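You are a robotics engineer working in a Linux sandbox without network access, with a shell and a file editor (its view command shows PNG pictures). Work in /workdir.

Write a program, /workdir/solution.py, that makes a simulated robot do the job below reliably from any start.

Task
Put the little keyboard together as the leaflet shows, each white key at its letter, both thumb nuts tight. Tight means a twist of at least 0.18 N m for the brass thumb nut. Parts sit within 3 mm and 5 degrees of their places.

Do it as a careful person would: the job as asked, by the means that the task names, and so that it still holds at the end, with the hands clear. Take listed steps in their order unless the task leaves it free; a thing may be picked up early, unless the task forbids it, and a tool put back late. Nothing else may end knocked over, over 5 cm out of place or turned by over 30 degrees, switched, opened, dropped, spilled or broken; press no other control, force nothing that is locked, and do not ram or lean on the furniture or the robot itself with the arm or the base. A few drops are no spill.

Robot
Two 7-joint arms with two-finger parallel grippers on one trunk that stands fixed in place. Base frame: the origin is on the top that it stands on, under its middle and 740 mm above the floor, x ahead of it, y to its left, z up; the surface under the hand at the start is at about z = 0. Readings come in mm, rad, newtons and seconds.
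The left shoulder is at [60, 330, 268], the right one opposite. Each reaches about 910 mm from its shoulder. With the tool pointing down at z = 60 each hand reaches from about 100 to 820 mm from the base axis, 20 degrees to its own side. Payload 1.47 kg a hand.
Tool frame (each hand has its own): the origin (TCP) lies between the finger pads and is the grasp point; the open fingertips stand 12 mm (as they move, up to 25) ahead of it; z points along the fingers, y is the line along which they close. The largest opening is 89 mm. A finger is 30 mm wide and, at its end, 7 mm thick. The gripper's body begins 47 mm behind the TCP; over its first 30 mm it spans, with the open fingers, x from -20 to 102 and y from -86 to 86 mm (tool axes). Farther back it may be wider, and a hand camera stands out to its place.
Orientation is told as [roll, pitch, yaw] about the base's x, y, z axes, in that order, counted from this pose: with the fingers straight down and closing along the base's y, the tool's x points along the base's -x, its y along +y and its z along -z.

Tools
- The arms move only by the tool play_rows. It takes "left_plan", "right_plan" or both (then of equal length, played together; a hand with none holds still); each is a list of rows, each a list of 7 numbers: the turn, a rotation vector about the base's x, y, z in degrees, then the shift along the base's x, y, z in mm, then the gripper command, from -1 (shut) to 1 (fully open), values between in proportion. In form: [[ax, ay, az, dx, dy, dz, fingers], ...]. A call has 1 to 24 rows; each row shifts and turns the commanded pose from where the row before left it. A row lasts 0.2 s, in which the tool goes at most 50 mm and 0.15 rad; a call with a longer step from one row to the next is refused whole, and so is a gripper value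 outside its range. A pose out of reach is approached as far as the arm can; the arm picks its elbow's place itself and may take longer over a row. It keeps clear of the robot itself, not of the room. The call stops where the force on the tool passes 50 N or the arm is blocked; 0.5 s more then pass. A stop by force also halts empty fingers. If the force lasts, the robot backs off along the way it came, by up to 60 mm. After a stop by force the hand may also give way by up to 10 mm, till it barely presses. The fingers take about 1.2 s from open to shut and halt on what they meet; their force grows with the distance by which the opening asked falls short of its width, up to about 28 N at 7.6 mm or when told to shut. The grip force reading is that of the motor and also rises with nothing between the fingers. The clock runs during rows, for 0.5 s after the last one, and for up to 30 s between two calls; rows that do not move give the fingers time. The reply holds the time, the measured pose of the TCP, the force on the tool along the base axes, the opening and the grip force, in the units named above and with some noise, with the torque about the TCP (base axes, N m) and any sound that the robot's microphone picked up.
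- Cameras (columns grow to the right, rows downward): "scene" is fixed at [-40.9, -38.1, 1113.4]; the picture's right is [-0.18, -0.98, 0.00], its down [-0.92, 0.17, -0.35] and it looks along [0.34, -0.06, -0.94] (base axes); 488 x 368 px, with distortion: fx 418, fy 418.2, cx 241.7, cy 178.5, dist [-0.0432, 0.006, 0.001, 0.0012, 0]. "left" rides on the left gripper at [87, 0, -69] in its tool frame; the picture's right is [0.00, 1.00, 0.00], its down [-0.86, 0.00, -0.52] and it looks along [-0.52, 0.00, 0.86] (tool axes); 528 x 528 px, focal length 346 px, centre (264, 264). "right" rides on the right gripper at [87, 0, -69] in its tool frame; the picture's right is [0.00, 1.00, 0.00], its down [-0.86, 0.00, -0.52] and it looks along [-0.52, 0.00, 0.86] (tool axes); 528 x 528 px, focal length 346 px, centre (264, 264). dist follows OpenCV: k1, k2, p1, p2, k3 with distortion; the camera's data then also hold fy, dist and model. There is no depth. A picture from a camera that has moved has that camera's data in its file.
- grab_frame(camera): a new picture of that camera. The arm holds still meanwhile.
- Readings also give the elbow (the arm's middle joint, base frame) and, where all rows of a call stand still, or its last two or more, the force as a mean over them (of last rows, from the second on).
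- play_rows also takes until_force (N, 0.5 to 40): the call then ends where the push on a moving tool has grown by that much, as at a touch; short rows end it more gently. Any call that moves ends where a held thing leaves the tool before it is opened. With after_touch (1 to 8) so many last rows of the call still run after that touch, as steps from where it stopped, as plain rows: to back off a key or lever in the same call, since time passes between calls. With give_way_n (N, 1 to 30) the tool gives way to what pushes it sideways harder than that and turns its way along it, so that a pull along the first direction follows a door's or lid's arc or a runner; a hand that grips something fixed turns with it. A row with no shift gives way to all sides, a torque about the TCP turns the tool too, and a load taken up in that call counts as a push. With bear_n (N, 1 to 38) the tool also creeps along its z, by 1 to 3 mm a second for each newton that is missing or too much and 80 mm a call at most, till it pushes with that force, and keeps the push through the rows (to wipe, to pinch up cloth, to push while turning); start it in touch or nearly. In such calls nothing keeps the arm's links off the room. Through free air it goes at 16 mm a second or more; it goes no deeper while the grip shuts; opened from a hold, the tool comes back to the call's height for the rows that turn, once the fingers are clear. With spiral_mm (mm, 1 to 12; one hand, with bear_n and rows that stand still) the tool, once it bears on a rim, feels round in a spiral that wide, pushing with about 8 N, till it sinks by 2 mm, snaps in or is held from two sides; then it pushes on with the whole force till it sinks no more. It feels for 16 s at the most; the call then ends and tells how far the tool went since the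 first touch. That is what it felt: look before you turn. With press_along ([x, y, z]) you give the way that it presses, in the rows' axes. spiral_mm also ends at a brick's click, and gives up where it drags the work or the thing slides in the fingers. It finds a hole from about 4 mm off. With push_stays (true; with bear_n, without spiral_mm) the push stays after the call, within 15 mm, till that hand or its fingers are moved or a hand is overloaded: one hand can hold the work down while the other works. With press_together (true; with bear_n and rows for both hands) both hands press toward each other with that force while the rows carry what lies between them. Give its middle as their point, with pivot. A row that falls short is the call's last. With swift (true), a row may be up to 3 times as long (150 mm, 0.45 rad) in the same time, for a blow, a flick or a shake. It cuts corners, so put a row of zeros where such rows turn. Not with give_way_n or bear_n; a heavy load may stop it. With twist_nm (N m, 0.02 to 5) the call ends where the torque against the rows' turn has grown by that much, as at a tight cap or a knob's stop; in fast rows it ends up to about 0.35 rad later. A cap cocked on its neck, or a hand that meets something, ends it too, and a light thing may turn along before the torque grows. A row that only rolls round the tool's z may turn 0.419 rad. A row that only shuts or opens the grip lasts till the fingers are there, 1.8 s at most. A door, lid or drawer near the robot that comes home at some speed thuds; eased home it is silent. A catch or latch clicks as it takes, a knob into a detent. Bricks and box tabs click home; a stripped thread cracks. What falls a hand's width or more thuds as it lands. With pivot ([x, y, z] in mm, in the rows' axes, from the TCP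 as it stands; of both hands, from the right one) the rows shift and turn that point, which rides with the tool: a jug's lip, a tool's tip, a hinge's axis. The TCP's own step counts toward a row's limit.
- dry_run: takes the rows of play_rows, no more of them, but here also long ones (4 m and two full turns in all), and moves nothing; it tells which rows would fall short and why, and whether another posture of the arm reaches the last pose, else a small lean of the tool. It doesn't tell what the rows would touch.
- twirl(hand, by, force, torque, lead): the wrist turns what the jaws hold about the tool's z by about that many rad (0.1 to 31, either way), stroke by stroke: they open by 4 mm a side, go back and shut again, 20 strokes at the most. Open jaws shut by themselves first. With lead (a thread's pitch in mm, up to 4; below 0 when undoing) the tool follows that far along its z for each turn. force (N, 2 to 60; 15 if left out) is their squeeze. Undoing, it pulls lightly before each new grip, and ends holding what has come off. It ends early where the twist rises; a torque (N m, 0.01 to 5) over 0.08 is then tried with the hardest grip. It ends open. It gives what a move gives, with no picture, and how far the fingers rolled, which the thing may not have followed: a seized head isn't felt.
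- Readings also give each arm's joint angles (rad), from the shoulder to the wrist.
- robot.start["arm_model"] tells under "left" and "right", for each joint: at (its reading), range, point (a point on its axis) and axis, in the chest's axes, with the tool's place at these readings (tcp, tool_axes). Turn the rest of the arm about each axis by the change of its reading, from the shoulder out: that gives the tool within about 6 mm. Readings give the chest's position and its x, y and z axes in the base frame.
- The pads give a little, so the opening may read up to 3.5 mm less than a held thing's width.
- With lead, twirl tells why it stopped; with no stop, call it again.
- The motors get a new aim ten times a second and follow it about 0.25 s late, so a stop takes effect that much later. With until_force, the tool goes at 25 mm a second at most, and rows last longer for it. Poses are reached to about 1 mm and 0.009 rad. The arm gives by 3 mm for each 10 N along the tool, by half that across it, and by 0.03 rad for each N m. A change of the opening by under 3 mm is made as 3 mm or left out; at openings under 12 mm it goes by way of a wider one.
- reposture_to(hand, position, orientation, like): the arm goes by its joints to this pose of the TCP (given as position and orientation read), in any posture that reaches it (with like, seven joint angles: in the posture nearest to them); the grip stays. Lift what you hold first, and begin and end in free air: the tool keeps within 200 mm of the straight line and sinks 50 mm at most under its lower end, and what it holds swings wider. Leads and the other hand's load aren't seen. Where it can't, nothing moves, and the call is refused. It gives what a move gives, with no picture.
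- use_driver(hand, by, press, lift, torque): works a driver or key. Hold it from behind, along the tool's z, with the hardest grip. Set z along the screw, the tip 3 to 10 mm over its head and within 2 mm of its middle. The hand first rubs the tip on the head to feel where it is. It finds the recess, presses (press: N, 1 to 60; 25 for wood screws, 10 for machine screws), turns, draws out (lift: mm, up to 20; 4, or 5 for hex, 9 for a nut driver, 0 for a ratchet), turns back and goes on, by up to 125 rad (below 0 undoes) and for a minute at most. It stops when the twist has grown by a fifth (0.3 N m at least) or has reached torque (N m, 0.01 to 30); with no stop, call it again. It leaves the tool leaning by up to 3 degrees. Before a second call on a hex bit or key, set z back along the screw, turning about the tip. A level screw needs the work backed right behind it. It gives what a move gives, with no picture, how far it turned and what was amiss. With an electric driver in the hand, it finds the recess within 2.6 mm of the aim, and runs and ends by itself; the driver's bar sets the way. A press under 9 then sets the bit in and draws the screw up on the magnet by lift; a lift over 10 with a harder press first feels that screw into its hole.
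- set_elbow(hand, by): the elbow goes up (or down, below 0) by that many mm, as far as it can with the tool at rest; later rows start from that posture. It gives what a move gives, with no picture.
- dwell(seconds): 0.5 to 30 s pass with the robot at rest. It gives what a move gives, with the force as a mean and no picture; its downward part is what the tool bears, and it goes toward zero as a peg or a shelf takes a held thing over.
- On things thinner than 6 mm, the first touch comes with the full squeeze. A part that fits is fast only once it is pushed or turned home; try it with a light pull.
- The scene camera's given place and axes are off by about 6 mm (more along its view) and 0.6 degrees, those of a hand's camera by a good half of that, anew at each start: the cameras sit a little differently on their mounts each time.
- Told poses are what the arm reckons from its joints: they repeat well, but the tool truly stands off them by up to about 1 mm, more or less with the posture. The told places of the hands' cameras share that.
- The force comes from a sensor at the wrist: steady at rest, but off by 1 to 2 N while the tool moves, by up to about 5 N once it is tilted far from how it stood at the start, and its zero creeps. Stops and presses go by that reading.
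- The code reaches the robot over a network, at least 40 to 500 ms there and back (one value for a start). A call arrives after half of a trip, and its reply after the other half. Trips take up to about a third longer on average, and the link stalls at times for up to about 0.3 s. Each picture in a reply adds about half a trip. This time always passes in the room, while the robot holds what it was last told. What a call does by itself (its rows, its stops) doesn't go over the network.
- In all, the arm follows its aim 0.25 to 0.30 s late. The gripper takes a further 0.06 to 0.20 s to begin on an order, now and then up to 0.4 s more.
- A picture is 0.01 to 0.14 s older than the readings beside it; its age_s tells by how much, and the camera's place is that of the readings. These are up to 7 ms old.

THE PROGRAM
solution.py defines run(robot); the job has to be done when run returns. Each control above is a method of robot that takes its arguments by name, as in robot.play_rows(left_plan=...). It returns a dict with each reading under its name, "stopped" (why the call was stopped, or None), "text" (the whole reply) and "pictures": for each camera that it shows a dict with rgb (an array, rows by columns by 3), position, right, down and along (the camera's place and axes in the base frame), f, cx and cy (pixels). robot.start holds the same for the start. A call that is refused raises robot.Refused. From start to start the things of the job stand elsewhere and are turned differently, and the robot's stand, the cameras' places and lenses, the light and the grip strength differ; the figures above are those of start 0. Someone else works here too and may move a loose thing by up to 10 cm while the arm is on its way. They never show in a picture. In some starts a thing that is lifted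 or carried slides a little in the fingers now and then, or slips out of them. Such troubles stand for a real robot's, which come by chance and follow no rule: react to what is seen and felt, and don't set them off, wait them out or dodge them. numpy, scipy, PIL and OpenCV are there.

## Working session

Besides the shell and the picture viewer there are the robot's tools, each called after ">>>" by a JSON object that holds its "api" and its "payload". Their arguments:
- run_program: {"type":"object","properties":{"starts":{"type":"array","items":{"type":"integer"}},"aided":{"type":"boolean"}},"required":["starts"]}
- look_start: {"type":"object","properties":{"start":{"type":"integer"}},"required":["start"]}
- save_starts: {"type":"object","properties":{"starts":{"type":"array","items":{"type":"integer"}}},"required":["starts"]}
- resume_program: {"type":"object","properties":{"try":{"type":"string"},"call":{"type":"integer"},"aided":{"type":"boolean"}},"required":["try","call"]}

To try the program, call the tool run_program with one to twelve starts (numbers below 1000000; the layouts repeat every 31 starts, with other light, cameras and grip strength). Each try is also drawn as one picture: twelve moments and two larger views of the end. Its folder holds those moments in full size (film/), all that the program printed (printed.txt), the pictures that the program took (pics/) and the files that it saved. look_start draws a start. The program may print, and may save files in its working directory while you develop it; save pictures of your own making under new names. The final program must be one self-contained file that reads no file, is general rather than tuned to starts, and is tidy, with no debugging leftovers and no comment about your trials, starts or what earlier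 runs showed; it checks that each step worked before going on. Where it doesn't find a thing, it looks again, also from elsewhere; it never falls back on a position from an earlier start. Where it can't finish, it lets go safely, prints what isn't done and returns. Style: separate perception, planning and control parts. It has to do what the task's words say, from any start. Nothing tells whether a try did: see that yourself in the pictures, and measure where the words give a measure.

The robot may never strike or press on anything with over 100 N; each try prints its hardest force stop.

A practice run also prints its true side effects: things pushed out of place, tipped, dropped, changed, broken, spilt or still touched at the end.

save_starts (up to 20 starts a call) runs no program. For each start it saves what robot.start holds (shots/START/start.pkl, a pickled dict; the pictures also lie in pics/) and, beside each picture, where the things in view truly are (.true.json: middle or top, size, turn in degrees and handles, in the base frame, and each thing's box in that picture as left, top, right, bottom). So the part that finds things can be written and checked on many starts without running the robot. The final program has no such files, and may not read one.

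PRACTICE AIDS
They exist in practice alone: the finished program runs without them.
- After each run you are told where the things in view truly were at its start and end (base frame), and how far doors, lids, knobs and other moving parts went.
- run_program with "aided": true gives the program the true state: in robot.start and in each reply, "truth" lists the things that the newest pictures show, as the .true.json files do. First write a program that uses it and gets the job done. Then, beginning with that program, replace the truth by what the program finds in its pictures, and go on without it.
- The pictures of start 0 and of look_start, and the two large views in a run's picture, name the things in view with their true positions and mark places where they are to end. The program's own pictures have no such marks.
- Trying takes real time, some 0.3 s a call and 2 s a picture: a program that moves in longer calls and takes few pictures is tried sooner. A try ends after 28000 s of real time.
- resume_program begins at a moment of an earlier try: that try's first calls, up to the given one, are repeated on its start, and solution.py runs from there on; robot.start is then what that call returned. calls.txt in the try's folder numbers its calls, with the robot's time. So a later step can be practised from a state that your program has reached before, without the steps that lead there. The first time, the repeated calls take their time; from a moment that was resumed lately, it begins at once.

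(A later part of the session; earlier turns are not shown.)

```bash
cd /workdir; cat src/70_job.py
```

```text
# =============================================================================
# The job
# =============================================================================

ATTEMPTS = 8
SWEEPS = ((370, 80), (440, 10), (300, 80))  # where rows of views from high up begin
NUT_TORQUE, NUT_LEAD = 0.25, 1.0


class Job:
    def __init__(self, robot):
        link = Link(robot)
        self.arms = {arm.kinematics: arm for arm in (Arm(link, "left"), Arm(link, "right"))}
        self.bench = Bench()
        self.planner = Planner(self.bench, list(self.arms))
        self.busy = None

    # ----- Getting about -----

    def rise(self, arm):
        if lowest_point(arm.aim, arm.hold) < CLEAR_HEIGHT - 5:
            arm.move(lifted(arm.aim, arm.hold))

    def travel(self, arm, target):
        self.rise(arm)
        for via in self.planner.way(arm.kinematics, arm.joints, target, arm.hold):
            arm.reposture(via)

    def park(self, arm):
        self.travel(arm, self.planner.parking(arm.kinematics))

    def use(self, kinematics):
        """The arm to work with; the other one gets out of its way."""
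        if self.busy not in (None, kinematics):
            self.park(self.arms[self.busy])
        self.busy = kinematics
        return self.arms[kinematics]

    def nearest(self, point):
        return min(self.arms, key=lambda k: np.hypot(*(point - k.shoulder)[:2]))

    def look_from(self, arm, tool):
        self.travel(arm, tool)
        if not arm.hold:
            arm.set_opening(FULL_OPENING)
        return arm.look()

    # ----- Finding things -----

    def overview(self, x, y):
        """A view straight down from high up, from as near to a place as the board reaches."""
        if self.bench.board is not None:
            y = np.clip(y, *(self.bench.board[1, 3] + np.array([-0.5, 0.5]) * BOARD_SIZE[1]))
        arm = self.use(self.nearest(np.array([x, y, 0])))
        return self.look_from(arm, overview_pose(x, y))

    def sweep(self, x, first):
        """A row of views from high up: first ahead of the robot, then on to the board's ends."""
        views = [self.overview(x, side * y) for side in (1, -1) for y in (first, first + 160)]
        if self.bench.board is None:
            self.bench.board = find_board(views)
        return views + [self.overview(x, side * y) for side in (-1, 1)
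                        for y in np.arange(first + 320, side * self.bench.board[1, 3] + 560, 160)]

    def learn_camera(self, arm, views):
        """Looks at the chassis from several sides to learn an arm's camera; tells whether the views agree."""
        bearing, radius = arm.kinematics.polar(self.bench.chassis)[:2]
        views = [view for view in views if view.camera is arm.camera]
        for height, spin in ((200, 0), (135, -1.8), (135, 0), (135, 1.8)):
            tool = arm.kinematics.from_polar([bearing, min(radius, 620), height, 0, 0, spin])
            views.append(self.look_from(arm, tool))
        chassis, error = calibrate(arm.camera, views, self.bench.chassis)
        note("calibrate", arm.name, error, chassis, None, difference(arm.camera.mount, np.eye(4)))  #DEV
        if error > 0.65:
            return False
        self.bench.chassis = chassis
        learn_colours(arm.camera, views, chassis)
        return True

    def survey(self):
        """Finds the board and the chassis, learns both cameras on the chassis, then finds the parts."""
        bench = self.bench
        for arm in sorted(self.arms.values(), key=lambda a: -a.tool[1, 3] * a.kinematics.side):
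            arm.reposture(arm.kinematics.from_polar([0.3 * arm.kinematics.side, 280, 330, 0, 0, 0]))
        for track in SWEEPS:
            views = self.sweep(*track)
            for arm in self.arms.values():
                find_fingers(arm.camera, [view for view in views if view.camera is arm.camera])
            bench.chassis, bench.board = find_chassis(views), find_board(views)
            if bench.chassis is not None and all(self.learn_camera(self.use(k), views) for k in reversed(self.arms)):
                break
        else:
            raise Setback("the chassis is nowhere to be seen")
        bench.board = find_board(views)
        bench.search_all(views)

    def find(self, part):
        """Finds a loose part from near by, looking ever more widely if need be; gives the views."""
        for round_ in range(5):
            if part.last_seen is not None:
                point = apply(part.last_seen, part.shape.middle)
                plan = self.planner.pick(part, part.last_seen, self.busy)
                arm = self.use(plan[0] if plan else self.nearest(point))
                views = [self.look_from(arm, tool) for tool in self.planner.viewpoints(arm.kinematics, point)]
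                if views and self.bench.locate(part, views):
                    if np.linalg.norm(apply(part.pose, part.shape.middle) - point) < 50:
                        return views
                    continue
                if round_ == 0 and self.bench.locate(part, [self.overview(370, point[1] + y) for y in (-70, 70)]):
                    continue
            part.last_seen = None
            self.bench.search(part, self.sweep(*SWEEPS[1 + round_ % 2]), self.bench.whole_plan())
        raise Setback("it is nowhere to be seen")

    # ----- Handling parts -----

    def pick(self, part, views):
        plan = self.planner.pick(part, part.pose, self.busy)
        if plan is None:
            raise Setback("no hand can take it where it lies")
        kinematics, hold, opening = plan
        arm = self.use(kinematics)
        before = backed_off(part.pose @ inverse(hold.pose), APPROACH)
        self.travel(arm, lifted(before))
        arm.set_opening(opening)
        arm.move(before)
        if not self.bench.still_there(part, views, arm.look()):
            raise Setback("it is no longer where it was")
        target = part.pose @ inverse(hold.pose)
        if arm.feel(target) > 3 or not arm.grasp(hold, part.pose):
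            arm.move(before)
            raise Setback("the fingers did not get it")
        part.pose = None
        arm.move(shift(z=20) @ arm.aim, stride=8)
        self.rise(arm)
        return arm

    def measure_hold(self, arm):
        """Looks how the part sits between the fingers; gives the view."""
        view = arm.look()
        found = find_in_hand(arm.hold.part, arm.hold.pose, view, self.bench.things()[:1])
        if found is None:
            raise Setback("it does not sit in the fingers as it should")
        arm.hold.pose = found
        return view

    def deliver(self, arm):
        """Seats what the arm holds, or brings it a step nearer to that."""
        if self.planner.seating(arm.kinematics, arm.hold):
            self.seat(arm)
        elif arm.hold.grip.along[2] < 0:
            self.measure_hold(arm)
            self.set_down(arm)
        else:
            self.deliver(self.hand_over(arm))

    def set_down(self, arm):
        hold = arm.hold
        target = self.planner.resting_place(arm.kinematics, hold)
        if target is None:
            target = self.bench.settled(hold.part, arm.tool @ hold.pose, 0) @ inverse(hold.pose)
        self.travel(arm, lifted(target, hold))
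        arm.move(shift(z=25) @ target)
        arm.feel(shift(z=-2) @ target, stride=2.5)
        hold.part.last_seen = hold.part.pose = arm.tool @ hold.pose
        arm.release(hold.width + 13)
        arm.move(backed_off(arm.aim, APPROACH))

    def hand_over(self, giver):
        self.measure_hold(giver)
        plan = self.planner.handover(giver.kinematics, giver.hold)
        if plan is None:
            raise Setback("the other hand cannot take it")
        offering, taking, hold = plan
        taker = self.arms[self.planner.other(giver.kinematics)]
        self.travel(giver, offering)
        self.measure_hold(giver)
        taking = giver.tool @ giver.hold.pose @ inverse(hold.pose)
        taker.set_opening(hold.width + 18)
        try:
            self.travel(taker, backed_off(taking, 50))
            if taker.feel(taking) > 3 or not taker.grasp(hold, taking @ hold.pose):
                raise Setback("the other hand did not get it")
            giver.release(giver.hold.width + 13)
        finally:
            empty, full = (giver, taker) if taker.hold else (taker, giver)
            self.busy = full.kinematics
            empty.move(backed_off(empty.aim, 50))
            self.park(empty)
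        return taker

    def line_up(self, arm):
        """Brings the held part just over its seat; gives the tool's pose at the seat and the height to let go at."""
        hold = arm.hold
        for stage in range(3):
            if stage and not self.bench.track_chassis([self.measure_hold(arm)], arm.load):
                raise Setback("the chassis is no longer where it was")
            seating = self.planner.seating(arm.kinematics, hold)
            if seating is None:
                raise Setback("it has slid too far in the fingers")
            target = self.bench.chassis @ seating[0] @ inverse(hold.pose)
            if stage:
                arm.move(shift(z=hold.part.entry + (9, 3)[stage - 1]) @ target)
            elif np.linalg.norm(difference(target, arm.aim)[:2]) > 10 or lowest_point(arm.aim, hold) > CLEAR_HEIGHT - 5:
                self.travel(arm, lifted(target, hold))
        return target, seating[1]

    def seat(self, arm):
        hold, part = arm.hold, arm.hold.part
        for _ in range(5):
            target, drop = self.line_up(arm)
            if arm.feel(shift(z=drop or -0.5) @ target, stride=2) > part.leeway and part.needs_turning:
                arm.feel_for_hole()
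            note("down", part.name, drop, arm.tool, None, difference(arm.tool, target))  #DEV
            self.measure_hold(arm)
            local = inverse(self.bench.chassis) @ arm.tool @ hold.pose
            if part.fits(local, drop + part.leeway, 0.08):
                break
        else:
            raise Setback("it does not go into its seat")
        part.last_seen = self.bench.chassis @ part.seat
        arm.release(hold.release)
        if part.needs_turning:
            self.tighten(arm, part, local)
        self.confirm(arm, part)

    def tighten(self, arm, nut, local):
        """Centres the open hand on a nut that sits on its stud, and turns it tight."""
        height = np.clip(local[2, 3] - NUT_SEAT, 0, NUT_THREAD)
        target = (pose(apply(self.bench.chassis @ nut.seat, Z * height)) @ turn(Z * heading(arm.aim[:3, 0]))
                  @ nut.grips[0].tool)
        arm.set_opening(2 * NUT_RADIUS + 10)
        if np.linalg.norm(difference(target, arm.aim)[:3]) > 20:
            self.travel(arm, lifted(target))
        if arm.feel(target) > 3 or not arm.screw(NUT_TORQUE, NUT_LEAD):
            raise Setback("it did not get tight")
        nut.needs_turning = False

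    def confirm(self, arm, part):
        """Takes the hand off a part and looks whether it sits."""
        arm.move(shift(z=15) @ arm.aim, stride=8)
        self.rise(arm)
        arm.set_opening(FULL_OPENING)
        view = arm.look()
        if self.bench.track_chassis([view], [(part.shape, part.last_seen)]):
            self.bench.set_seated(part, self.bench.sits(part, [view]))

    def recover(self):
        """Gets both hands empty and clear after a setback."""
        for arm in self.arms.values():
            if arm.hold:
                arm.play([np.zeros(6)] * 3)
                hold = arm.hold
                if arm.opening < hold.width - 4.5:
                    hold.part.last_seen = self.bench.settled(hold.part, arm.tool @ hold.pose)
                    arm.hold = None
                else:
                    self.set_down(arm)
            self.rise(arm)

    def advance(self, part):
        """Looks where a part is, and does what is to be done with it next."""
        views = self.find(part)
        local = inverse(self.bench.chassis) @ part.pose
        if part.needs_turning and part.fits(local, part.leeway, 0.15):
            self.tighten(self.arms[self.busy], part, local)
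            self.confirm(self.arms[self.busy], part)
        elif part.fits(local):
            self.bench.set_seated(part, local)
        elif isinstance(part, Nut) and not part.needs_turning:
            part.needs_turning = True
        else:
            self.deliver(self.pick(part, views))

    def mount(self, part):
        """Puts one part in its place, starting anew after each setback."""
        if skip(part): return  #DEV
        for _ in range(ATTEMPTS):
            if part.seated is None:
                try:
                    self.recover()
                    self.advance(part)
                except Setback as setback:
                    print(f"{part.name}: {setback}")
        if part.seated is None:
            raise Setback(f"the {part.name} could not be put in its place")

    def inspect(self):
        """Looks over all that has been seated; what does not sit counts as loose again."""
        bench = self.bench
        arm = self.use(self.nearest(bench.chassis[:3, 3]))
        views = [self.look_from(arm, overview_pose(*apply(bench.chassis, (x, 0, 0))[:2], 300)) for x in (-70, 70)]
        if not bench.track_chassis(views):
            raise Setback("the chassis is no longer where it was")
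        for part in bench.parts:
            if part.seated is not None and bench.sits(part, views) is None:
                part.last_seen = bench.chassis @ part.seated
                bench.set_seated(part, None)

    def assemble(self):
        self.survey()
        parts = self.bench.parts
        for stage in ([part for part in parts if not isinstance(part, (Cover, Nut))], parts):
            for part in stage:
                self.mount(part)
            self.inspect()

    def leave(self):
        self.recover()
        for arm in self.arms.values():
            self.park(arm)


def run(robot):
    job = Job(robot)
    for step in (job.assemble, job.leave):
        try:
            step()
        except Setback as setback:
            print(f"Stopped: {setback}")
    missing = [part.name for part in job.bench.parts if part.seated is None]
    print("Not in place: " + ", ".join(missing) if missing else "The keyboard is put together.")
```

```bash
cd /workdir; sed -n 1,340p src/30_perception.py
```

```text
# =============================================================================
# Perception
# =============================================================================

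# For each paint: the middle and spread of log(red / green) and log(blue / green), and its brightness.
PAINTS = {
    "white": ((0.0, 0.0), (0.11, 0.12), (85, 300)),
    "grey": ((0.0, 0.03), (0.11, 0.12), (55, 300)),
    "black": ((0.07, 0.0), (0.16, 0.2), (-20, 70)),
    "red": ((0.75, -0.12), (0.45, 0.28), (15, 300)),
    "orange": ((0.68, -1.0), (0.35, 0.6), (40, 300)),
    "brass": ((0.16, -0.85), (0.24, 0.52), (50, 300)),
    "mat": ((-0.24, -0.14), (0.17, 0.16), (20, 200)),
}
IVORY = np.array([1.04, 1.0, 0.93], np.float32)
GLINT = 0.4  # how much a bright colourless spot counts as shiny black

# How far a fit may shift and turn a thing that lies flat, is kept level, or is left free.
FLAT_SLACK = (10, 10, 0.1, 1e-4, 1e-4, 0.1)
LEVEL_SLACK = (20, 20, 0.2, 0.005, 0.005, 0.5)
LOOSE_SLACK = (20, 20, 4, 0.15, 0.15, 0.5)
BELIEVABLE, CHASSIS_SEEN = 0.55, 0.55


class Camera:
    """What is learnt about one hand camera: how it sits on its mount, and how it shows colours."""

    def __init__(self):
        self.told_place, self.mount = None, np.eye(4)
        self.gains = np.ones(3, np.float32)
        self.letter_hues = self.letter_saturations = None


class View:
    """One picture of a hand camera."""

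    def __init__(self, picture, camera, tool, opening):
        self.camera, self.opening = camera, opening
        self.image = np.asarray(picture["rgb"], np.float32)
        self.focal = picture["f"]
        self.centre = np.array([picture["cx"], picture["cy"]]) - 0.5
        u, _, vt = np.linalg.svd(np.c_[picture["right"], picture["down"], picture["along"]])
        self.told = pose(picture["position"], u @ vt)
        if camera.told_place is None:
            camera.told_place = inverse(tool) @ self.told
        self.tool = self.told @ inverse(camera.told_place)
        self.size = np.array(self.image.shape[1::-1])
        self.refresh()

    def refresh(self):
        """Takes over what is now known of the camera."""
        self.pose = self.told @ self.camera.mount
        self.eye = self.pose[:3, 3]
        self.paints = {}
        hand = self.silhouette(finger_solids(round(self.opening)), self.tool)
        hand[-30:] = 1
        self.clear = 1 - cv2.dilate(hand, np.ones((5, 5), np.uint8))

    def balanced(self):
        return cv2.GaussianBlur(self.image, (0, 0), 0.8) * self.camera.gains

    def paint(self, name):
        """How much each pixel looks like a paint, or like the sticker of a letter."""
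        if name not in self.paints:
            colours = self.balanced()
            if name in WHITE_LANES:
                hue, saturation, value = cv2.split(cv2.cvtColor(colours, cv2.COLOR_RGB2HSV))
                index = list(WHITE_LANES).index(name)
                off = np.abs(wrap(np.radians(hue[..., None] - self.camera.letter_hues)))
                likeness = ((off.argmin(2) == index) & (off[..., index] < 0.4) & (value > 80)
                            & (saturation > 0.6 * self.camera.letter_saturations[index]))
            else:
                middle, spread, (darkest, brightest) = PAINTS[name]
                chroma = np.log((colours[..., ::2] + 8) / (colours[..., 1:2] + 8))
                chroma[self.image.min(2) > 235] = 0
                light = colours.mean(2)
                likeness = (np.clip(np.minimum(light - darkest, brightest - light) / 20 + 0.5, 0, 1)
                            / (1 + (((chroma - middle) / spread) ** 2).sum(2) ** 3))
            if name == "black":
                likeness = np.maximum(likeness, GLINT * self.paint("grey"))
            self.paints[name] = likeness.astype(np.float32)
        return self.paints[name]

    def scale(self, point):
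        """Pixels for each mm at a point."""
        return self.focal / max(np.linalg.norm(point - self.eye), 60)

    def local(self, points):
        return (points - self.eye) @ self.pose[:3, :3]

    def project(self, points):
        local = self.local(points)
        return self.centre + self.focal * local[..., :2] / np.maximum(local[..., 2:], 1)

    def silhouette(self, solids, where):
        mask = np.zeros(self.image.shape[:2], np.uint8)
        for solid in solids:
            corners = np.clip(self.project(apply(where, solid.corners)), -4000, 4000)
            cv2.fillConvexPoly(mask, cv2.convexHull(np.round(corners).astype(np.int32)), 1)
        return mask

    def shows(self, points, obstacles=()):
        """Which points lie in the picture, hidden by neither fingers nor obstacles."""
        pixels = np.round(self.project(points)).astype(int)
        seen = ((pixels > 3) & (pixels < self.size - 4)).all(-1)
        seen[seen] = self.clear[pixels[seen][:, 1], pixels[seen][:, 0]] > 0
        for body, where in obstacles:
            if seen.any():
                back = inverse(where)
                starts = apply(back, points[seen])
                seen[seen] = body.leaves(starts, apply(back, self.eye) - starts) == 0
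        return seen

    def sample(self, image, points):
        pixels = self.project(points).astype(np.float32)
        values = cv2.remap(image, pixels if pixels.ndim == 3 else pixels[None], None, cv2.INTER_LINEAR)
        return values if pixels.ndim == 3 else values[0]


class Edges:
    """Points on the edges of a thing, as they fall in one view."""

    def __init__(self, view, points, tangents, where):
        self.view, self.points, self.tangents = view, apply(where, points), tangents @ where[:3, :3].T
        self.pixels = view.project(self.points)
        self.along = unit(view.project(self.points + self.tangents) - self.pixels)
        self.normals = self.along[:, ::-1] * (1, -1)

    def __len__(self):
        return len(self.points)

    def profiles(self, image, offsets):
        grid = self.pixels[:, None] + offsets[:, None] * self.normals[:, None]
        return sum(cv2.remap(image, (grid + k * self.along[:, None]).astype(np.float32), None,
                             cv2.INTER_CUBIC, borderMode=cv2.BORDER_REPLICATE)
                   for k in (-1.5, -0.5, 0.5, 1.5)) / 4

    def find_edges(self, reach):
        """For each point, the offset in pixels of the likeliest edge and its contrast."""
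        offsets = np.arange(-reach - 1.5, reach + 1.6, 0.5)
        profile = self.profiles(self.view.image, offsets)
        slope = np.linalg.norm(profile[:, 2:] - profile[:, :-2], axis=2)
        before, here, after = slope[:, :-2], slope[:, 1:-1], slope[:, 2:]
        contrast = here / (np.abs(profile[:, 2:-2].mean(2)) + 25)
        peak = (here >= before) & (here > after) & (contrast > 0.05)
        merit = peak * np.sqrt(contrast) * np.exp(-(offsets[2:-2] / reach) ** 2)
        place = offsets[2:-2] + 0.25 * (before - after) / np.minimum(before - 2 * here + after, -1e-6)
        best = np.arange(len(self)), merit.argmax(1)
        return place[best] * peak[best], contrast[best] * peak[best]

    def gradients(self):
        """How far each point moves across its edge, in pixels, for 1 mm along the base axes."""
        local = self.view.local(self.points)
        depth = -(self.normals * local[:, :2]).sum(1) / local[:, 2]
        return (np.c_[self.normals, depth] * self.view.focal / local[:, 2:]) @ self.view.pose[:3, :3].T


class Outline(Edges):
    """The edges of a shape that one view should show."""

    def __init__(self, view, shape, where, obstacles=()):
        sight = apply(inverse(where), view.eye) - shape.points
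        facing = np.einsum("nkj,nj->nk", shape.normals, sight) > 0
        rim = facing[:, 0] != facing[:, 1]
        index = np.flatnonzero(rim | (facing.all(1) & shape.sharp))
        edges = Edges(view, shape.points[index], shape.tangents[index], where)
        spans = view.project(apply(where, shape.points[index, None] + shape.spans[index])) - edges.pixels[:, None]
        keep = rim[index] | (np.abs(np.einsum("nkj,nj->nk", spans, edges.normals)).min(1) > 3)
        keep[keep] = view.shows(edges.points[keep], [(shape, where), *obstacles])
        index = index[keep]
        super().__init__(view, shape.points[index], shape.tangents[index], where)
        self.weights = np.where((rim | shape.marked)[index], 1, 0.4)


def robust_step(jacobian, offsets, weights, scale, stiffness, pull):
    """The step that explains most offsets, drawn towards pull by a stiffness matrix."""
    step = np.zeros(jacobian.shape[1])
    for widen in (3, 2, 1.5, 1, 1, 1):
        w = weights / (1 + ((offsets - jacobian @ step) / (scale * widen)) ** 2)
        step = np.linalg.solve(jacobian.T @ (jacobian * w[:, None]) + stiffness,
                               jacobian.T @ (w * offsets) + stiffness @ pull)
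    return step


def fit(shape, where, views, obstacles, slack, reaches, axes=np.eye(3)):
    """Moves a shape onto the edges in the views, looking for them within shrinking reaches (mm).

    slack tells how far it may well shift along and turn about the given axes.
    """
    frame = np.kron(np.eye(2), axes)
    stiffness = frame @ np.diag(3 / np.array(slack) ** 2) @ frame.T
    start = centred = where @ pose(shape.middle)
    for reach in reaches:
        rows, offsets, weights, spans = [], [], [], []
        for view in views:
            outline = Outline(view, shape, where, obstacles)
            if len(outline) < 10:
                continue
            spans.append(max(2.0, reach * view.scale(outline.points.mean(0))))
            offset, contrast = outline.find_edges(spans[-1])
            g = outline.gradients()
            rows.append(np.c_[g, np.cross(outline.points - centred[:3, 3], g)])
            offsets.append(offset)
            weights.append(np.minimum(contrast / 0.2, 1) * outline.weights)
        if not rows:
            break
        centred = nudged(centred, robust_step(np.vstack(rows), np.concatenate(offsets), np.concatenate(weights),
                                              np.mean(spans) / 4, stiffness, difference(start, centred)))
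        where = centred @ pose(-shape.middle)
    return where


def support(shape, where, views, obstacles):
    """The share of the shape's visible edges that the views bear out; rare directions count for more."""
    found, sought = 0.0, 5.0
    for view in views:
        outline = Outline(view, shape, where, obstacles)
        if len(outline):
            tolerance = 0.6 + 0.3 * view.scale(outline.points.mean(0))
            offset, contrast = outline.find_edges(2 * tolerance)
            usual = np.cov(np.r_[outline.normals, -outline.normals].T, bias=True) + 0.03 * np.eye(2)
            weights = outline.weights * (outline.normals @ np.linalg.inv(usual) * outline.normals).sum(1) / 2
            found += weights @ (np.minimum(contrast / 0.11, 1) ** 2 / (1 + (offset / tolerance) ** 4))
            sought += weights.sum()
    return found / sought


def learn_colours(camera, views, chassis):
    """Takes the colour cast from the chassis' ivory guide posts, and the letters' hues from its label."""
    def colours(points):
        points = apply(chassis, points)
        return np.vstack([v.sample(v.image, points)[v.shows(points, [(CHASSIS, chassis)])] for v in views])

    white = colours([(head_x(letter) + x, -54.2, 31.5) for letter in WHITE_LANES for x in (-2, 0, 2)])
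    white = white[white.max(1) <= max(235, np.percentile(white.max(1), 25))]
    camera.gains = np.median(white[:, 1:2] / white, 0) * IVORY
    labels = [np.median(colours([(head_x(letter) + x, y, 15) for x in (-7.5, 7.5) for y in range(-88, -76, 2)]), 0)
              for letter in WHITE_LANES]
    labels = cv2.cvtColor(np.array([labels]) * camera.gains, cv2.COLOR_RGB2HSV)[0]
    camera.letter_hues, camera.letter_saturations, _ = labels.T
    for view in views:
        view.refresh()


def find_fingers(camera, views):
    """Shifts the camera on its mount until the open pads are where the views show their dark edges."""
    view = views[0]
    light = cv2.GaussianBlur(np.mean([np.log(v.image.mean(2) + 10) for v in views], 0), (0, 0), 1.0)
    points, _, outwards = pad_edges(view.opening)
    shifts = np.array(list(itertools.product(np.arange(-12, 12.1, 0.75), np.arange(-12, 12.1, 0.75), range(-16, 17))))
    seen = [apply(view.tool, points + 2 * side * outwards) - (shifts @ view.pose[:3, :3].T)[:, None] for side in (1, -1)]
    contrast = np.concatenate([np.minimum(view.sample(light, outer) - view.sample(light, inner), 1).mean(1)
                               for outer, inner in zip(*(np.array_split(s, 4) for s in seen))])
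    camera.mount = camera.mount @ pose(shifts[contrast.argmax()])
    for view in views:
        view.refresh()


def calibrate(camera, views, chassis):
    """Finds how the camera sits on its mount from views of the chassis and the open pads.

    Gives the chassis' pose and the error that is left, in pixels.
    """
    stiffness = np.diag(1 / np.array([20, 20, 0.02, 1e-4, 1e-4, 0.2, 2, 2, 2, 0.005, 0.005, 0.005]) ** 2)
    for reach in (10, 8, 6, 6, 4, 3, 2, 2):
        rows, offsets, weights = [], [], []
        for view in views:
            outline, pads = Outline(view, CHASSIS, chassis), Edges(view, *pad_edges(view.opening)[:2], view.tool)
            for edges, span, weight in ((outline, min(reach, reach * 200 / view.eye[2]), 1), (pads, 2.5, 8)):
                if len(edges) > 60:
                    offset, contrast = edges.find_edges(max(2, span))
                    g, axes = edges.gradients(), view.pose[:3, :3]
                    rows.append(np.c_[np.c_[g, np.cross(edges.points - chassis[:3, 3], g)] * (edges is outline),
                                      -g @ axes, -np.cross(edges.points - view.eye, g) @ axes])
                    offsets.append(offset)
                    weights.append(weight * np.minimum(contrast / 0.25, 1))
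        offsets, weights = np.concatenate(offsets), np.concatenate(weights)
        level = shift(*chassis[:2, 3], BOARD_TOP) @ turn(Z * heading(chassis[:3, 0]))
        pull = np.r_[difference(level, chassis), difference(np.eye(4), camera.mount)]
        step = robust_step(np.vstack(rows), offsets, weights, reach / 5, stiffness, pull)
        chassis = nudged(chassis, step[:6])
        camera.mount = camera.mount @ nudged(np.eye(4), step[6:])
        for view in views:
            view.refresh()
    return chassis, float(np.median(np.abs(offsets[weights > 0.5])))


class Plan:
    """A grid over a stretch of the bench, to look at it from straight above."""

    def __init__(self, low, high, cell):
        self.low, self.cell = np.array(low, float), cell
        self.points = np.stack(np.meshgrid(np.arange(low[0], high[0], cell),
                                           np.arange(low[1], high[1], cell), [0.0]), -1)[:, :, 0]

    def layers(self, views, images, height):
        """Each image laid on the grid at a height, and where its view shows that."""
        points = self.points + np.asarray(height)[..., None] * Z
        return (np.array([view.sample(image, points) for view, image in zip(views, images)]),
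                np.array([view.shows(points) for view in views]))

    def mosaic(self, views, images, height):
        values, seen = self.layers(views, images, height)
        return ((values * seen).sum(0) / np.maximum(seen.sum(0), 1)).astype(np.float32)

    def read(self, image, points):
        cells = ((points[:, :2] - self.low) / self.cell).astype(np.float32)
        return cv2.remap(image, cells[None], None, cv2.INTER_LINEAR)[0]

    def match(self, image, pattern, radius, headings):
        """The best response at each cell to a pattern(x, y) of weights, and its heading."""
        ticks = self.cell * np.arange(-(radius // self.cell), radius // self.cell + 1)
        x, y = np.meshgrid(ticks, ticks)
        responses = np.array([
            cv2.filter2D(image, -1, pattern(c * x + s * y, c * y - s * x).astype(np.float32),
                         borderType=cv2.BORDER_CONSTANT)
            for c, s in zip(np.cos(headings), np.sin(headings))])
        return responses.max(0), headings[responses.argmax(0)]


def redness(view):
    red, green, _ = cv2.split(view.balanced())
    return (red - green) / (red + green + 20)


def find_chassis(views):
    """The chassis' rough pose, from its red felt rails and the green circuit board between them."""
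    def rails(x, y):
        inside = (x > KEYS_FROM - 12) & (x < KEYS_TO + 20) & (y > -74) & (y < 90)
        keys = (x > KEYS_FROM) & (x < KEYS_TO)
        stripes = sum(sign * ((y > a) & (y < b))
                      for sign, a, b in ((1, 56, 78), (-1, -2, 48), (1, -22, -8), (1, -70, -42)))
        weights = (keys * stripes - (keys * stripes)[inside].mean()) * inside
        return weights / np.abs(weights).sum()

    plan = Plan((100, -750), (750, 750), 3)
    image = plan.mosaic(views, [redness(v) for v in views], BOARD_TOP + 18)
    response, headings = plan.match(image, rails, 180, np.radians(np.arange(0, 360, 3)))
```

```bash
cd /workdir; sed -n 340,670p src/30_perception.py
```

```text
    response, headings = plan.match(image, rails, 180, np.radians(np.arange(0, 360, 3)))
    best = np.unravel_index(response.argmax(), response.shape)
    if response[best] < 0.12:
        return None
    rough = shift(*plan.points[best][:2], BOARD_TOP) @ turn(Z * headings[best])
    return fit(CHASSIS, rough, views, (), FLAT_SLACK, (8, 6, 4, 3))


def find_board(views):
    """The pose of the board, from its green mat."""
    def mat(x, y):
        beyond = np.maximum(np.abs(x) - BOARD_SIZE[0] / 2, np.abs(y) - BOARD_SIZE[1] / 2) + 3
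        return np.where(beyond < 0, 1.0, -1.0 * (beyond < 20))

    plan = Plan((100, -900), (750, 900), 3)
    image = plan.mosaic(views, [v.paint("mat") - 0.2 for v in views], BOARD_TOP)
    response, headings = plan.match(image, mat, 520, np.radians(np.arange(-10, 10.5, 1)))
    best = np.unravel_index(response.argmax(), response.shape)
    return pose(plan.points[best]) @ turn(Z * headings[best])


def patch_pattern(length, width):
    """Weights that answer to a patch of a size with little of its paint around it."""
    def pattern(x, y):
        if length == width:
            beyond = np.hypot(x, y) - width / 2
        else:
            beyond = np.maximum(np.abs(x) - length / 2, np.abs(y) - width / 2)
        inside, around = np.clip(0.5 - beyond / 2, 0, 1), np.clip(3 - np.abs(beyond - 7) / 2, 0, 1)
        return inside / inside.sum() - 0.9 * around / around.sum()
    return pattern


def letter_at(ring, views, obstacles, least):
    """The letter whose sticker colour covers a least share of a ring; "" if none does, None if it is hidden."""
    views = [view for view in views if view.shows(ring, obstacles).all()]
    if not views:
        return None
    share, letter = max((np.mean([view.sample(view.paint(letter), ring).mean() for view in views]), letter)
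                        for letter in WHITE_LANES)
    return letter if share > least else ""


def paint_share(part, where, views, obstacles):
    """How well the colours in the views agree with a part at a pose, from 0 to 1."""
    points = apply(where, part.core)
    shown = [(view, view.shows(points, obstacles)) for view in views]
    share = max([view.sample(view.paint(part.paint), points[seen]).mean()
                 for view, seen in shown if seen.sum() > 8], default=0.0)
    if part.letter is None:
        return share
    centre = np.array([head_offset(part.letter), STICKER_Y, WHITE_HEIGHT])
    facing = [view for view in views if unit(view.eye - apply(where, centre)) @ where[:3, 2] > 0.35]
    if facing:
        letter = letter_at(apply(where, circle(centre, STICKER_RADIUS - 2)), facing, obstacles, 0.25)
        return share * (letter in (part.letter, None))
    ends = apply(where, [centre - Z * WHITE_HEIGHT / 2, (0, -11, WHITE_HEIGHT / 2)]) + Z * WHITE_HEIGHT / 2
    return share * (not any(letter_at(circle(end, STICKER_RADIUS - 3), views, obstacles, least)
                            for end, least in zip(ends, (0.25, 0.55))))


def lay_outline(shape, where, view, plan, headings, count, known=()):
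    """Level shifts and turns of a pose that lay the shape's outline on a view's edges, the best first.

    Edges that belong to known (shape, pose) pairs do not count.
    """
    middle = apply(where, shape.middle)
    height = Outline(view, shape, where).points[:, 2].mean()
    angles = np.arange(12) * np.pi / 12

    def on_plan(points):
        return (view.eye + (points - view.eye) * (height - view.eye[2]) / (points[:, 2:] - view.eye[2]))[:, :2]

    def traced(outline):
        """Each point's place on the plan, and the index of the angle at which its edge runs."""
        along = on_plan(outline.points + outline.tangents) - on_plan(outline.points)
        return on_plan(outline.points), np.round(np.arctan2(along[:, 1], along[:, 0]) / angles[1]).astype(int) % 12

    (picture,), (seen,) = plan.layers([view], [np.log(view.balanced() + 25)], height)
    down, right = np.gradient(picture, axis=(0, 1))
    across = np.array([np.linalg.norm(down * np.cos(a) - right * np.sin(a), axis=2) for a in angles])
    edges = seen * np.clip((across - 3 * np.roll(across, 6, 0)) / 0.08, 0, 1)
    for thing in known:
        for place, index in zip(*traced(Outline(view, *thing))):
            x, y = np.round((place - plan.low) / plan.cell).astype(int).clip(1)
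            edges[np.arange(index - 1, index + 2) % 12, y - 1:y + 2, x - 1:x + 2] = 0
    rim = int(np.linalg.norm(shape.high - shape.low) / plan.cell)
    edges = [np.pad(cv2.GaussianBlur(e.astype(np.float32), (0, 0), 0.8), rim) for e in edges]
    found = []
    for angle in headings:
        turned = pose(middle) @ turn(Z * angle) @ pose(-middle) @ where
        places, indices = traced(Outline(view, shape, turned))
        cells = np.round((places - middle[:2]) / plan.cell).astype(int) + rim
        chosen = list(zip(cells, indices))[::1 + len(cells) // 300]
        response = sum(edges[i][y:y + len(seen), x:x + seen.shape[1]] for (x, y), i in chosen) / len(chosen)
        best = np.unravel_index(response.argmax(), response.shape)
        found.append((response[best], shift(*(plan.points[best] - middle)[:2]) @ turned))
    return [turned for _, turned in sorted(found, key=lambda f: -f[0])[:count]]


class Bench:
    """What is known of where the things are."""

    def __init__(self):
        self.parts = kit()
        self.board = self.chassis = None
        self.assembly = CHASSIS

    def things(self, but=None):
        """The assembly and the loose parts, as (shape, pose) pairs."""
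        return [(self.assembly, self.chassis)] + [(p.shape, p.pose) for p in self.parts
                                                   if p.pose is not None and p is not but]

    def things_near(self, point, but=None):
        return [(shape, where) for shape, where in self.things(but)
                if shape.distance(apply(inverse(where), [point]))[0] < 110]

    def obstacles(self, but=None):
        return self.things(but) + [(SURROUNDINGS, self.board), (STAND, np.eye(4))]

    def set_seated(self, part, where):
        """Counts a part to the assembly, at a pose in the chassis' frame, or with None no longer."""
        part.seated, part.pose = where, None
        self.assembly = joined([(CHASSIS, np.eye(4))] + [(p.shape, p.seated) for p in self.parts
                                                         if p.seated is not None], 4.0)

    def board_margin(self, points):
        """How far points lie within the board's edge."""
        return (np.array(BOARD_SIZE) / 2 - np.abs(apply(inverse(self.board), points)[..., :2])).min(-1)

    def on_chassis(self, points):
        return (np.abs(apply(inverse(self.chassis), points)[..., :2]) < CHASSIS.high[:2]).all(-1)

    def settled(self, part, where, tipping=0.4):
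        """The pose let down onto the bench, the board or the assembly; a long part may tip lengthwise."""
        points, middle = apply(where, part.shape.points), apply(where, part.shape.middle)
        feet = apply(inverse(self.chassis), points * (1, 1, 0))
        ground = np.maximum(BOARD_TOP * (self.board_margin(points) > 3),
                            100 * self.assembly.leaves(feet, np.zeros_like(feet) + 100 * Z))
        along = unit(where[:3, np.argmax(part.shape.high - part.shape.low)] * (1, 1, 0))
        slopes = np.linspace(-tipping, tipping, 81) if part.axis is None else np.zeros(1)
        lifts = (ground - points[:, 2] - np.outer(slopes, (points - middle) @ along)).max(1)
        tipped = turn(np.cross(along, Z) * slopes[lifts.argmin()])
        return pose(middle + Z * lifts.min()) @ tipped @ pose(-middle) @ where

    def patches(self, part, views, plan, count):
        """The likeliest unclaimed patches of the part's paint, as poses on the bench."""
        ground = BOARD_TOP * (self.board_margin(plan.points) > 0)
        height = cv2.GaussianBlur(ground, (0, 0), 10 / plan.cell) + 0.6 * np.ptp(part.shape.corners[:, 2])
        free = [1 - cv2.dilate(sum(v.silhouette(shape.solids, where) for shape, where in self.things(part)),
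                               np.ones((3, 3), np.uint8)).clip(0, 1) for v in views]
        image = plan.mosaic(views, [v.paint(part.paint) * f for v, f in zip(views, free)], height)
        if part.letter:
            sticker = plan.mosaic(views, [v.paint(part.letter) * f for v, f in zip(views, free)], height + 7)
            image = np.maximum(image, sticker)
            sticker = cv2.dilate(cv2.GaussianBlur(sticker, (0, 0), 4 / plan.cell), np.ones((5, 5), np.uint8))
        headings = np.radians(np.arange(0, 180, 3) if part.axis is None else [0])
        matches = [plan.match(image, patch_pattern(*size), size[0] / 2 + 16, headings) for size in part.footprints]
        response, bearing = np.take_along_axis(np.array(matches), np.argmax(matches, 0)[None, :1], 0)[0]
        response[self.on_chassis(plan.points) | (self.board_margin(plan.points) < -190)] = 0
        for shape, where in self.obstacles()[-2:]:
            likely = response > 0.15
            response[likely] *= shape.distance(apply(inverse(where), plan.points[likely] + 20 * Z)) > 0
        found = []
        while len(found) < 12 and response.max() > 0.15:
            best = np.unravel_index(response.argmax(), response.shape)
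            patch, merit = pose(plan.points[best]) @ turn(Z * bearing[best]), response[best]
            if part.letter:
                ends = apply(patch, np.outer((-1, 1), X) * (STICKER_Y - part.shape.middle[1]))
                merit *= 1 + 3 * plan.read(sticker, ends).max()
            found.append((merit, patch))
            local = np.abs(apply(inverse(patch), plan.points))
            response[(local[..., 0] < 0.7 * part.footprints[0][0]) & (local[..., 1] < part.footprints[0][1])] = 0
        return [patch for _, patch in sorted(found, key=lambda f: -f[0])[:count]]

    def tested(self, part, guess, views, level_reaches, free_reaches):
        """A guess fitted to the views: how believable it is, and the pose."""
        near = self.things_near(apply(guess, part.shape.middle), part)
        where = fit(part.shape, guess, views, near, LEVEL_SLACK, level_reaches)
        where = fit(part.shape, where, views, near, LOOSE_SLACK, free_reaches)
        if part.axis is not None and abs(where[2, :3] @ part.axis) < 0.99:
            up, spoke = where[2, :3], np.roll(part.axis, 2)
            where = where @ turn(part.axis * np.arctan2(np.cross(spoke, up) @ part.axis, spoke @ up))
        obstacles = self.obstacles(part)
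        sunk = np.any([shape.distance(apply(inverse(place) @ where, part.core)) < 0 for shape, place in obstacles], 0)
        afloat = max(0, gap([(part.shape, where)], obstacles) - 5)
        return (support(part.shape, where, views, near) * min(1, paint_share(part, where, views, near) / 0.5)
                - sunk.mean() - 0.03 * afloat), where

    def search(self, part, views, plan, guesses=(), least=BELIEVABLE):
        """Looks for a part at some guessed poses and within a plan; tells whether it was found."""
        trials = [self.tested(part, guess, views, (4,), (4, 3, 2, 1)) for guess in guesses]
        for patch in self.patches(part, views, plan, 4):
            seeing = [v for v in views if v.shows(circle(patch[:3, 3] + 20 * Z, 20)).mean() > 0.7]
            seeing = sorted(seeing, key=lambda v: np.linalg.norm(v.eye - patch[:3, 3]))[:3]
            rests = [self.settled(part, patch @ rest @ pose(-part.shape.middle), tipping) for rest in part.rests
                     for tipping in ((0.4, 0) if abs(self.board_margin(patch[:3, 3])) < 20 else (0.4,))]
            rough = sorted((self.tested(part, r, seeing, (9, 6, 4), (4, 2)) for r in rests), key=lambda t: -t[0])
            for _, where in rough[:3]:
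                trials += [self.tested(part, pose(patch[:3, 0] * slide) @ where, seeing, (), (4, 3, 2, 1))
                           for slide in (0, -6, 6, -13, 13)]
            if max(belief for belief, _ in trials) > 0.75:
                break
        return self.believe(part, trials, least)

    @staticmethod
    def believe(part, trials, least):
        """Takes the best trial as the part's pose if it is good enough, else at most as a place to look."""
        belief, where = max(trials, key=lambda t: t[0], default=(0, None))
        part.belief = belief  #DEV
        note("search", part.name, belief, where, part)  #DEV
        part.pose = where if belief > least else None
        if belief > (0.3 if part.last_seen is None else BELIEVABLE):
            part.last_seen = where
        return part.pose is not None

    def search_all(self, views):
        """Looks for all parts; those that are seen most clearly claim their patches first."""
        for least, part in itertools.product((0.78, BELIEVABLE), self.parts):
            if part.pose is None:
                part.last_seen = None
                self.search(part, views, self.whole_plan(), least=least)

    def search_assembly(self, part, views):
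        """Looks for a part that has fallen onto the assembly."""
        guesses = []
        rests = {tuple(rest[2, :3].round(1)): rest for rest in part.rests if np.abs(rest[2, :3]).max() > 0.9}
        for view, rest in itertools.product(views, rests.values()):
            x, y, _ = view.eye
            guesses += lay_outline(part.shape, shift(x + 20, y, 55) @ rest @ pose(-part.shape.middle), view,
                                   Plan((x - 130, y - 130), (x + 130, y + 130), 1.5),
                                   np.radians(np.arange(0, 360, 3 if part.axis is None else 15)), 3,
                                   [(self.assembly, self.chassis)])
        rough = [self.tested(part, self.settled(part, guess, tipping), views, (4,), (5, 3))
                 for guess in guesses for tipping in (0.4, 0)]
        trials = [self.tested(part, shift(z=rise) @ where, views, (), (5, 4, 3, 2, 1))
                  for _, where in sorted(rough, key=lambda t: -t[0])[:5] for rise in (0, -8)]
        return self.believe(part, trials, BELIEVABLE)

    def whole_plan(self):
        x, y = self.board[:2, 3]
        return Plan((20, y - 680), (x + 360, y + 680), 2)

    def locate(self, part, views):
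        """Looks for a part around where it was last seen, and checks on the others in view."""
        x, y, _ = apply(part.last_seen, part.shape.middle)
        plan, gone = Plan((x - 260, y - 260), (x + 260, y + 260), 2), []
        for other in self.parts:
            if other is not part and other.pose is not None and all(
                    v.shows(apply(other.pose, other.core)).mean() > 0.8 for v in views):
                belief, where = self.tested(other, other.pose, views, (3,), (3, 2, 1))
                other.pose = where if belief > BELIEVABLE - 0.15 else None
                gone += [other] * (other.pose is None)
        found = self.search(part, views, plan, [part.last_seen])
        for other in gone:
            self.search(other, views, plan)
        return found

    def still_there(self, part, earlier, view):
        """Refines a part's pose with a new view; tells whether that view bears it out."""
        near = self.things_near(apply(part.pose, part.shape.middle), part)
        _, where = self.tested(part, part.pose, earlier + [view], (), (2, 1, 1))
        flat = self.settled(part, levelled(where, part.shape.middle), 0)
        if np.abs(apply(flat, part.shape.corners) - apply(where, part.shape.corners)).max() < 2:
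            where = fit(part.shape, flat, earlier + [view], near, FLAT_SLACK, (2, 1, 1))
        closest = fit(part.shape, where, [view], near, (0.3, 0.3, 0.3, 0.005, 0.005, 0.005), (1, 1))
        note("still", part.name, support(part.shape, closest, [view], near), where, part)  #DEV
        if support(part.shape, closest, [view], near) < 0.45:
            return False
        part.pose = part.last_seen = where
        return True

    def track_chassis(self, views, obstacles=(), reaches=(3, 2, 1, 0.5)):
        """Refines the chassis' pose; tells whether the views show it there."""
        where = fit(self.assembly, self.chassis, views, obstacles, FLAT_SLACK, reaches)
        note("chassis", "", support(self.assembly, where, views, obstacles), where)  #DEV
        if support(self.assembly, where, views, obstacles) < CHASSIS_SEEN:
            return False
        self.chassis = where
        return True

    def relocate_chassis(self, view, obstacles):
        """Looks for the chassis around its last place, in a view from high up; tells whether it was found."""
        x, y = self.chassis[:2, 3]
        guesses = lay_outline(self.assembly, self.chassis, view, Plan((x - 340, y - 340), (x + 340, y + 340), 3),
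                              np.radians(np.arange(-60, 61, 1.5)), 4)
        fits = [fit(self.assembly, guess, [view], obstacles, FLAT_SLACK, (8, 5, 3, 2)) for guess in guesses]
        belief, where = max(((support(self.assembly, w, [view], obstacles), w) for w in fits), key=lambda t: t[0])
        note("relocate", "", belief, where)  #DEV
        if belief > CHASSIS_SEEN:
            self.chassis = where
        return belief > CHASSIS_SEEN

    def sits(self, part, views):
        """The part's pose in the chassis' frame if the views show it in its seat, else None."""
        others = [(CHASSIS, self.chassis)] + [(p.shape, self.chassis @ p.seated)
                                              for p in self.parts if p.seated is not None and p is not part]
        where = fit(part.shape, self.chassis @ part.seat, views, others, (1, 1, 1, 0.02, 0.02, 0.02), (2, 1.5, 1))
        local = inverse(self.chassis) @ where
        note("sits", part.name, support(part.shape, where, views, others), where, part, difference(local, part.seat))  #DEV
        return local if part.fits(local) and support(part.shape, where, views, others) > 0.45 else None


def find_in_hand(part, expected, view, obstacles=()):
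    """A held part's pose in the tool frame; between the pads it can only slide and swivel.

    One view tells little of depth, so the part is taken not to have slid unless the view says so.
    """
    pads = shift(z=fingertip(view.opening) - 5)
    swivels = part.axis is None or abs(expected[1, :3] @ part.axis) < 0.9
    firm, loose = (2, 0.5, 0.1, 0.02, 0.005, 0.006), (2, 0.5, 2, 0.02, 0.1 if swivels else 0.002, 0.006)

    def tested(slide, sink, swivel, slack):
        guess = view.tool @ pads @ turn(Y * swivel) @ inverse(pads) @ shift(slide, 0, sink) @ expected
        where = fit(part.shape, guess, [view], obstacles, slack, (2.5, 1.5, 0.8, 0.5), view.tool[:3, :3])
        moved = difference(inverse(view.tool @ pads) @ where @ inverse(expected) @ pads, np.eye(4))
        doubt = 0.09 * (slack is loose) + 0.01 * np.linalg.norm(moved[:3]) + 0.1 * abs(moved[4])
        return support(part.shape, where, [view], obstacles) - doubt, where

    trials = [tested(0, 0, 0, firm), tested(0, 0, 0, loose)]
    for angles in ((0,), (-0.1, 0.1), (-0.2, 0.2), (-0.33, 0.33), (-0.48, 0.48))[:5 if swivels else 1]:
        if max(belief for belief, _ in trials) < (0.67 if any(angles) else 0.72):
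            trials += [tested(*way, loose) for way in itertools.product(range(-12, 13, 3), (-3, 0, 3, 6), angles)]
    belief, where = max(trials, key=lambda t: t[0])
    note("inhand", part.name, belief, where, part, difference(inverse(view.tool) @ where, expected))  #DEV
    return inverse(view.tool) @ where if belief > 0.4 else None
```

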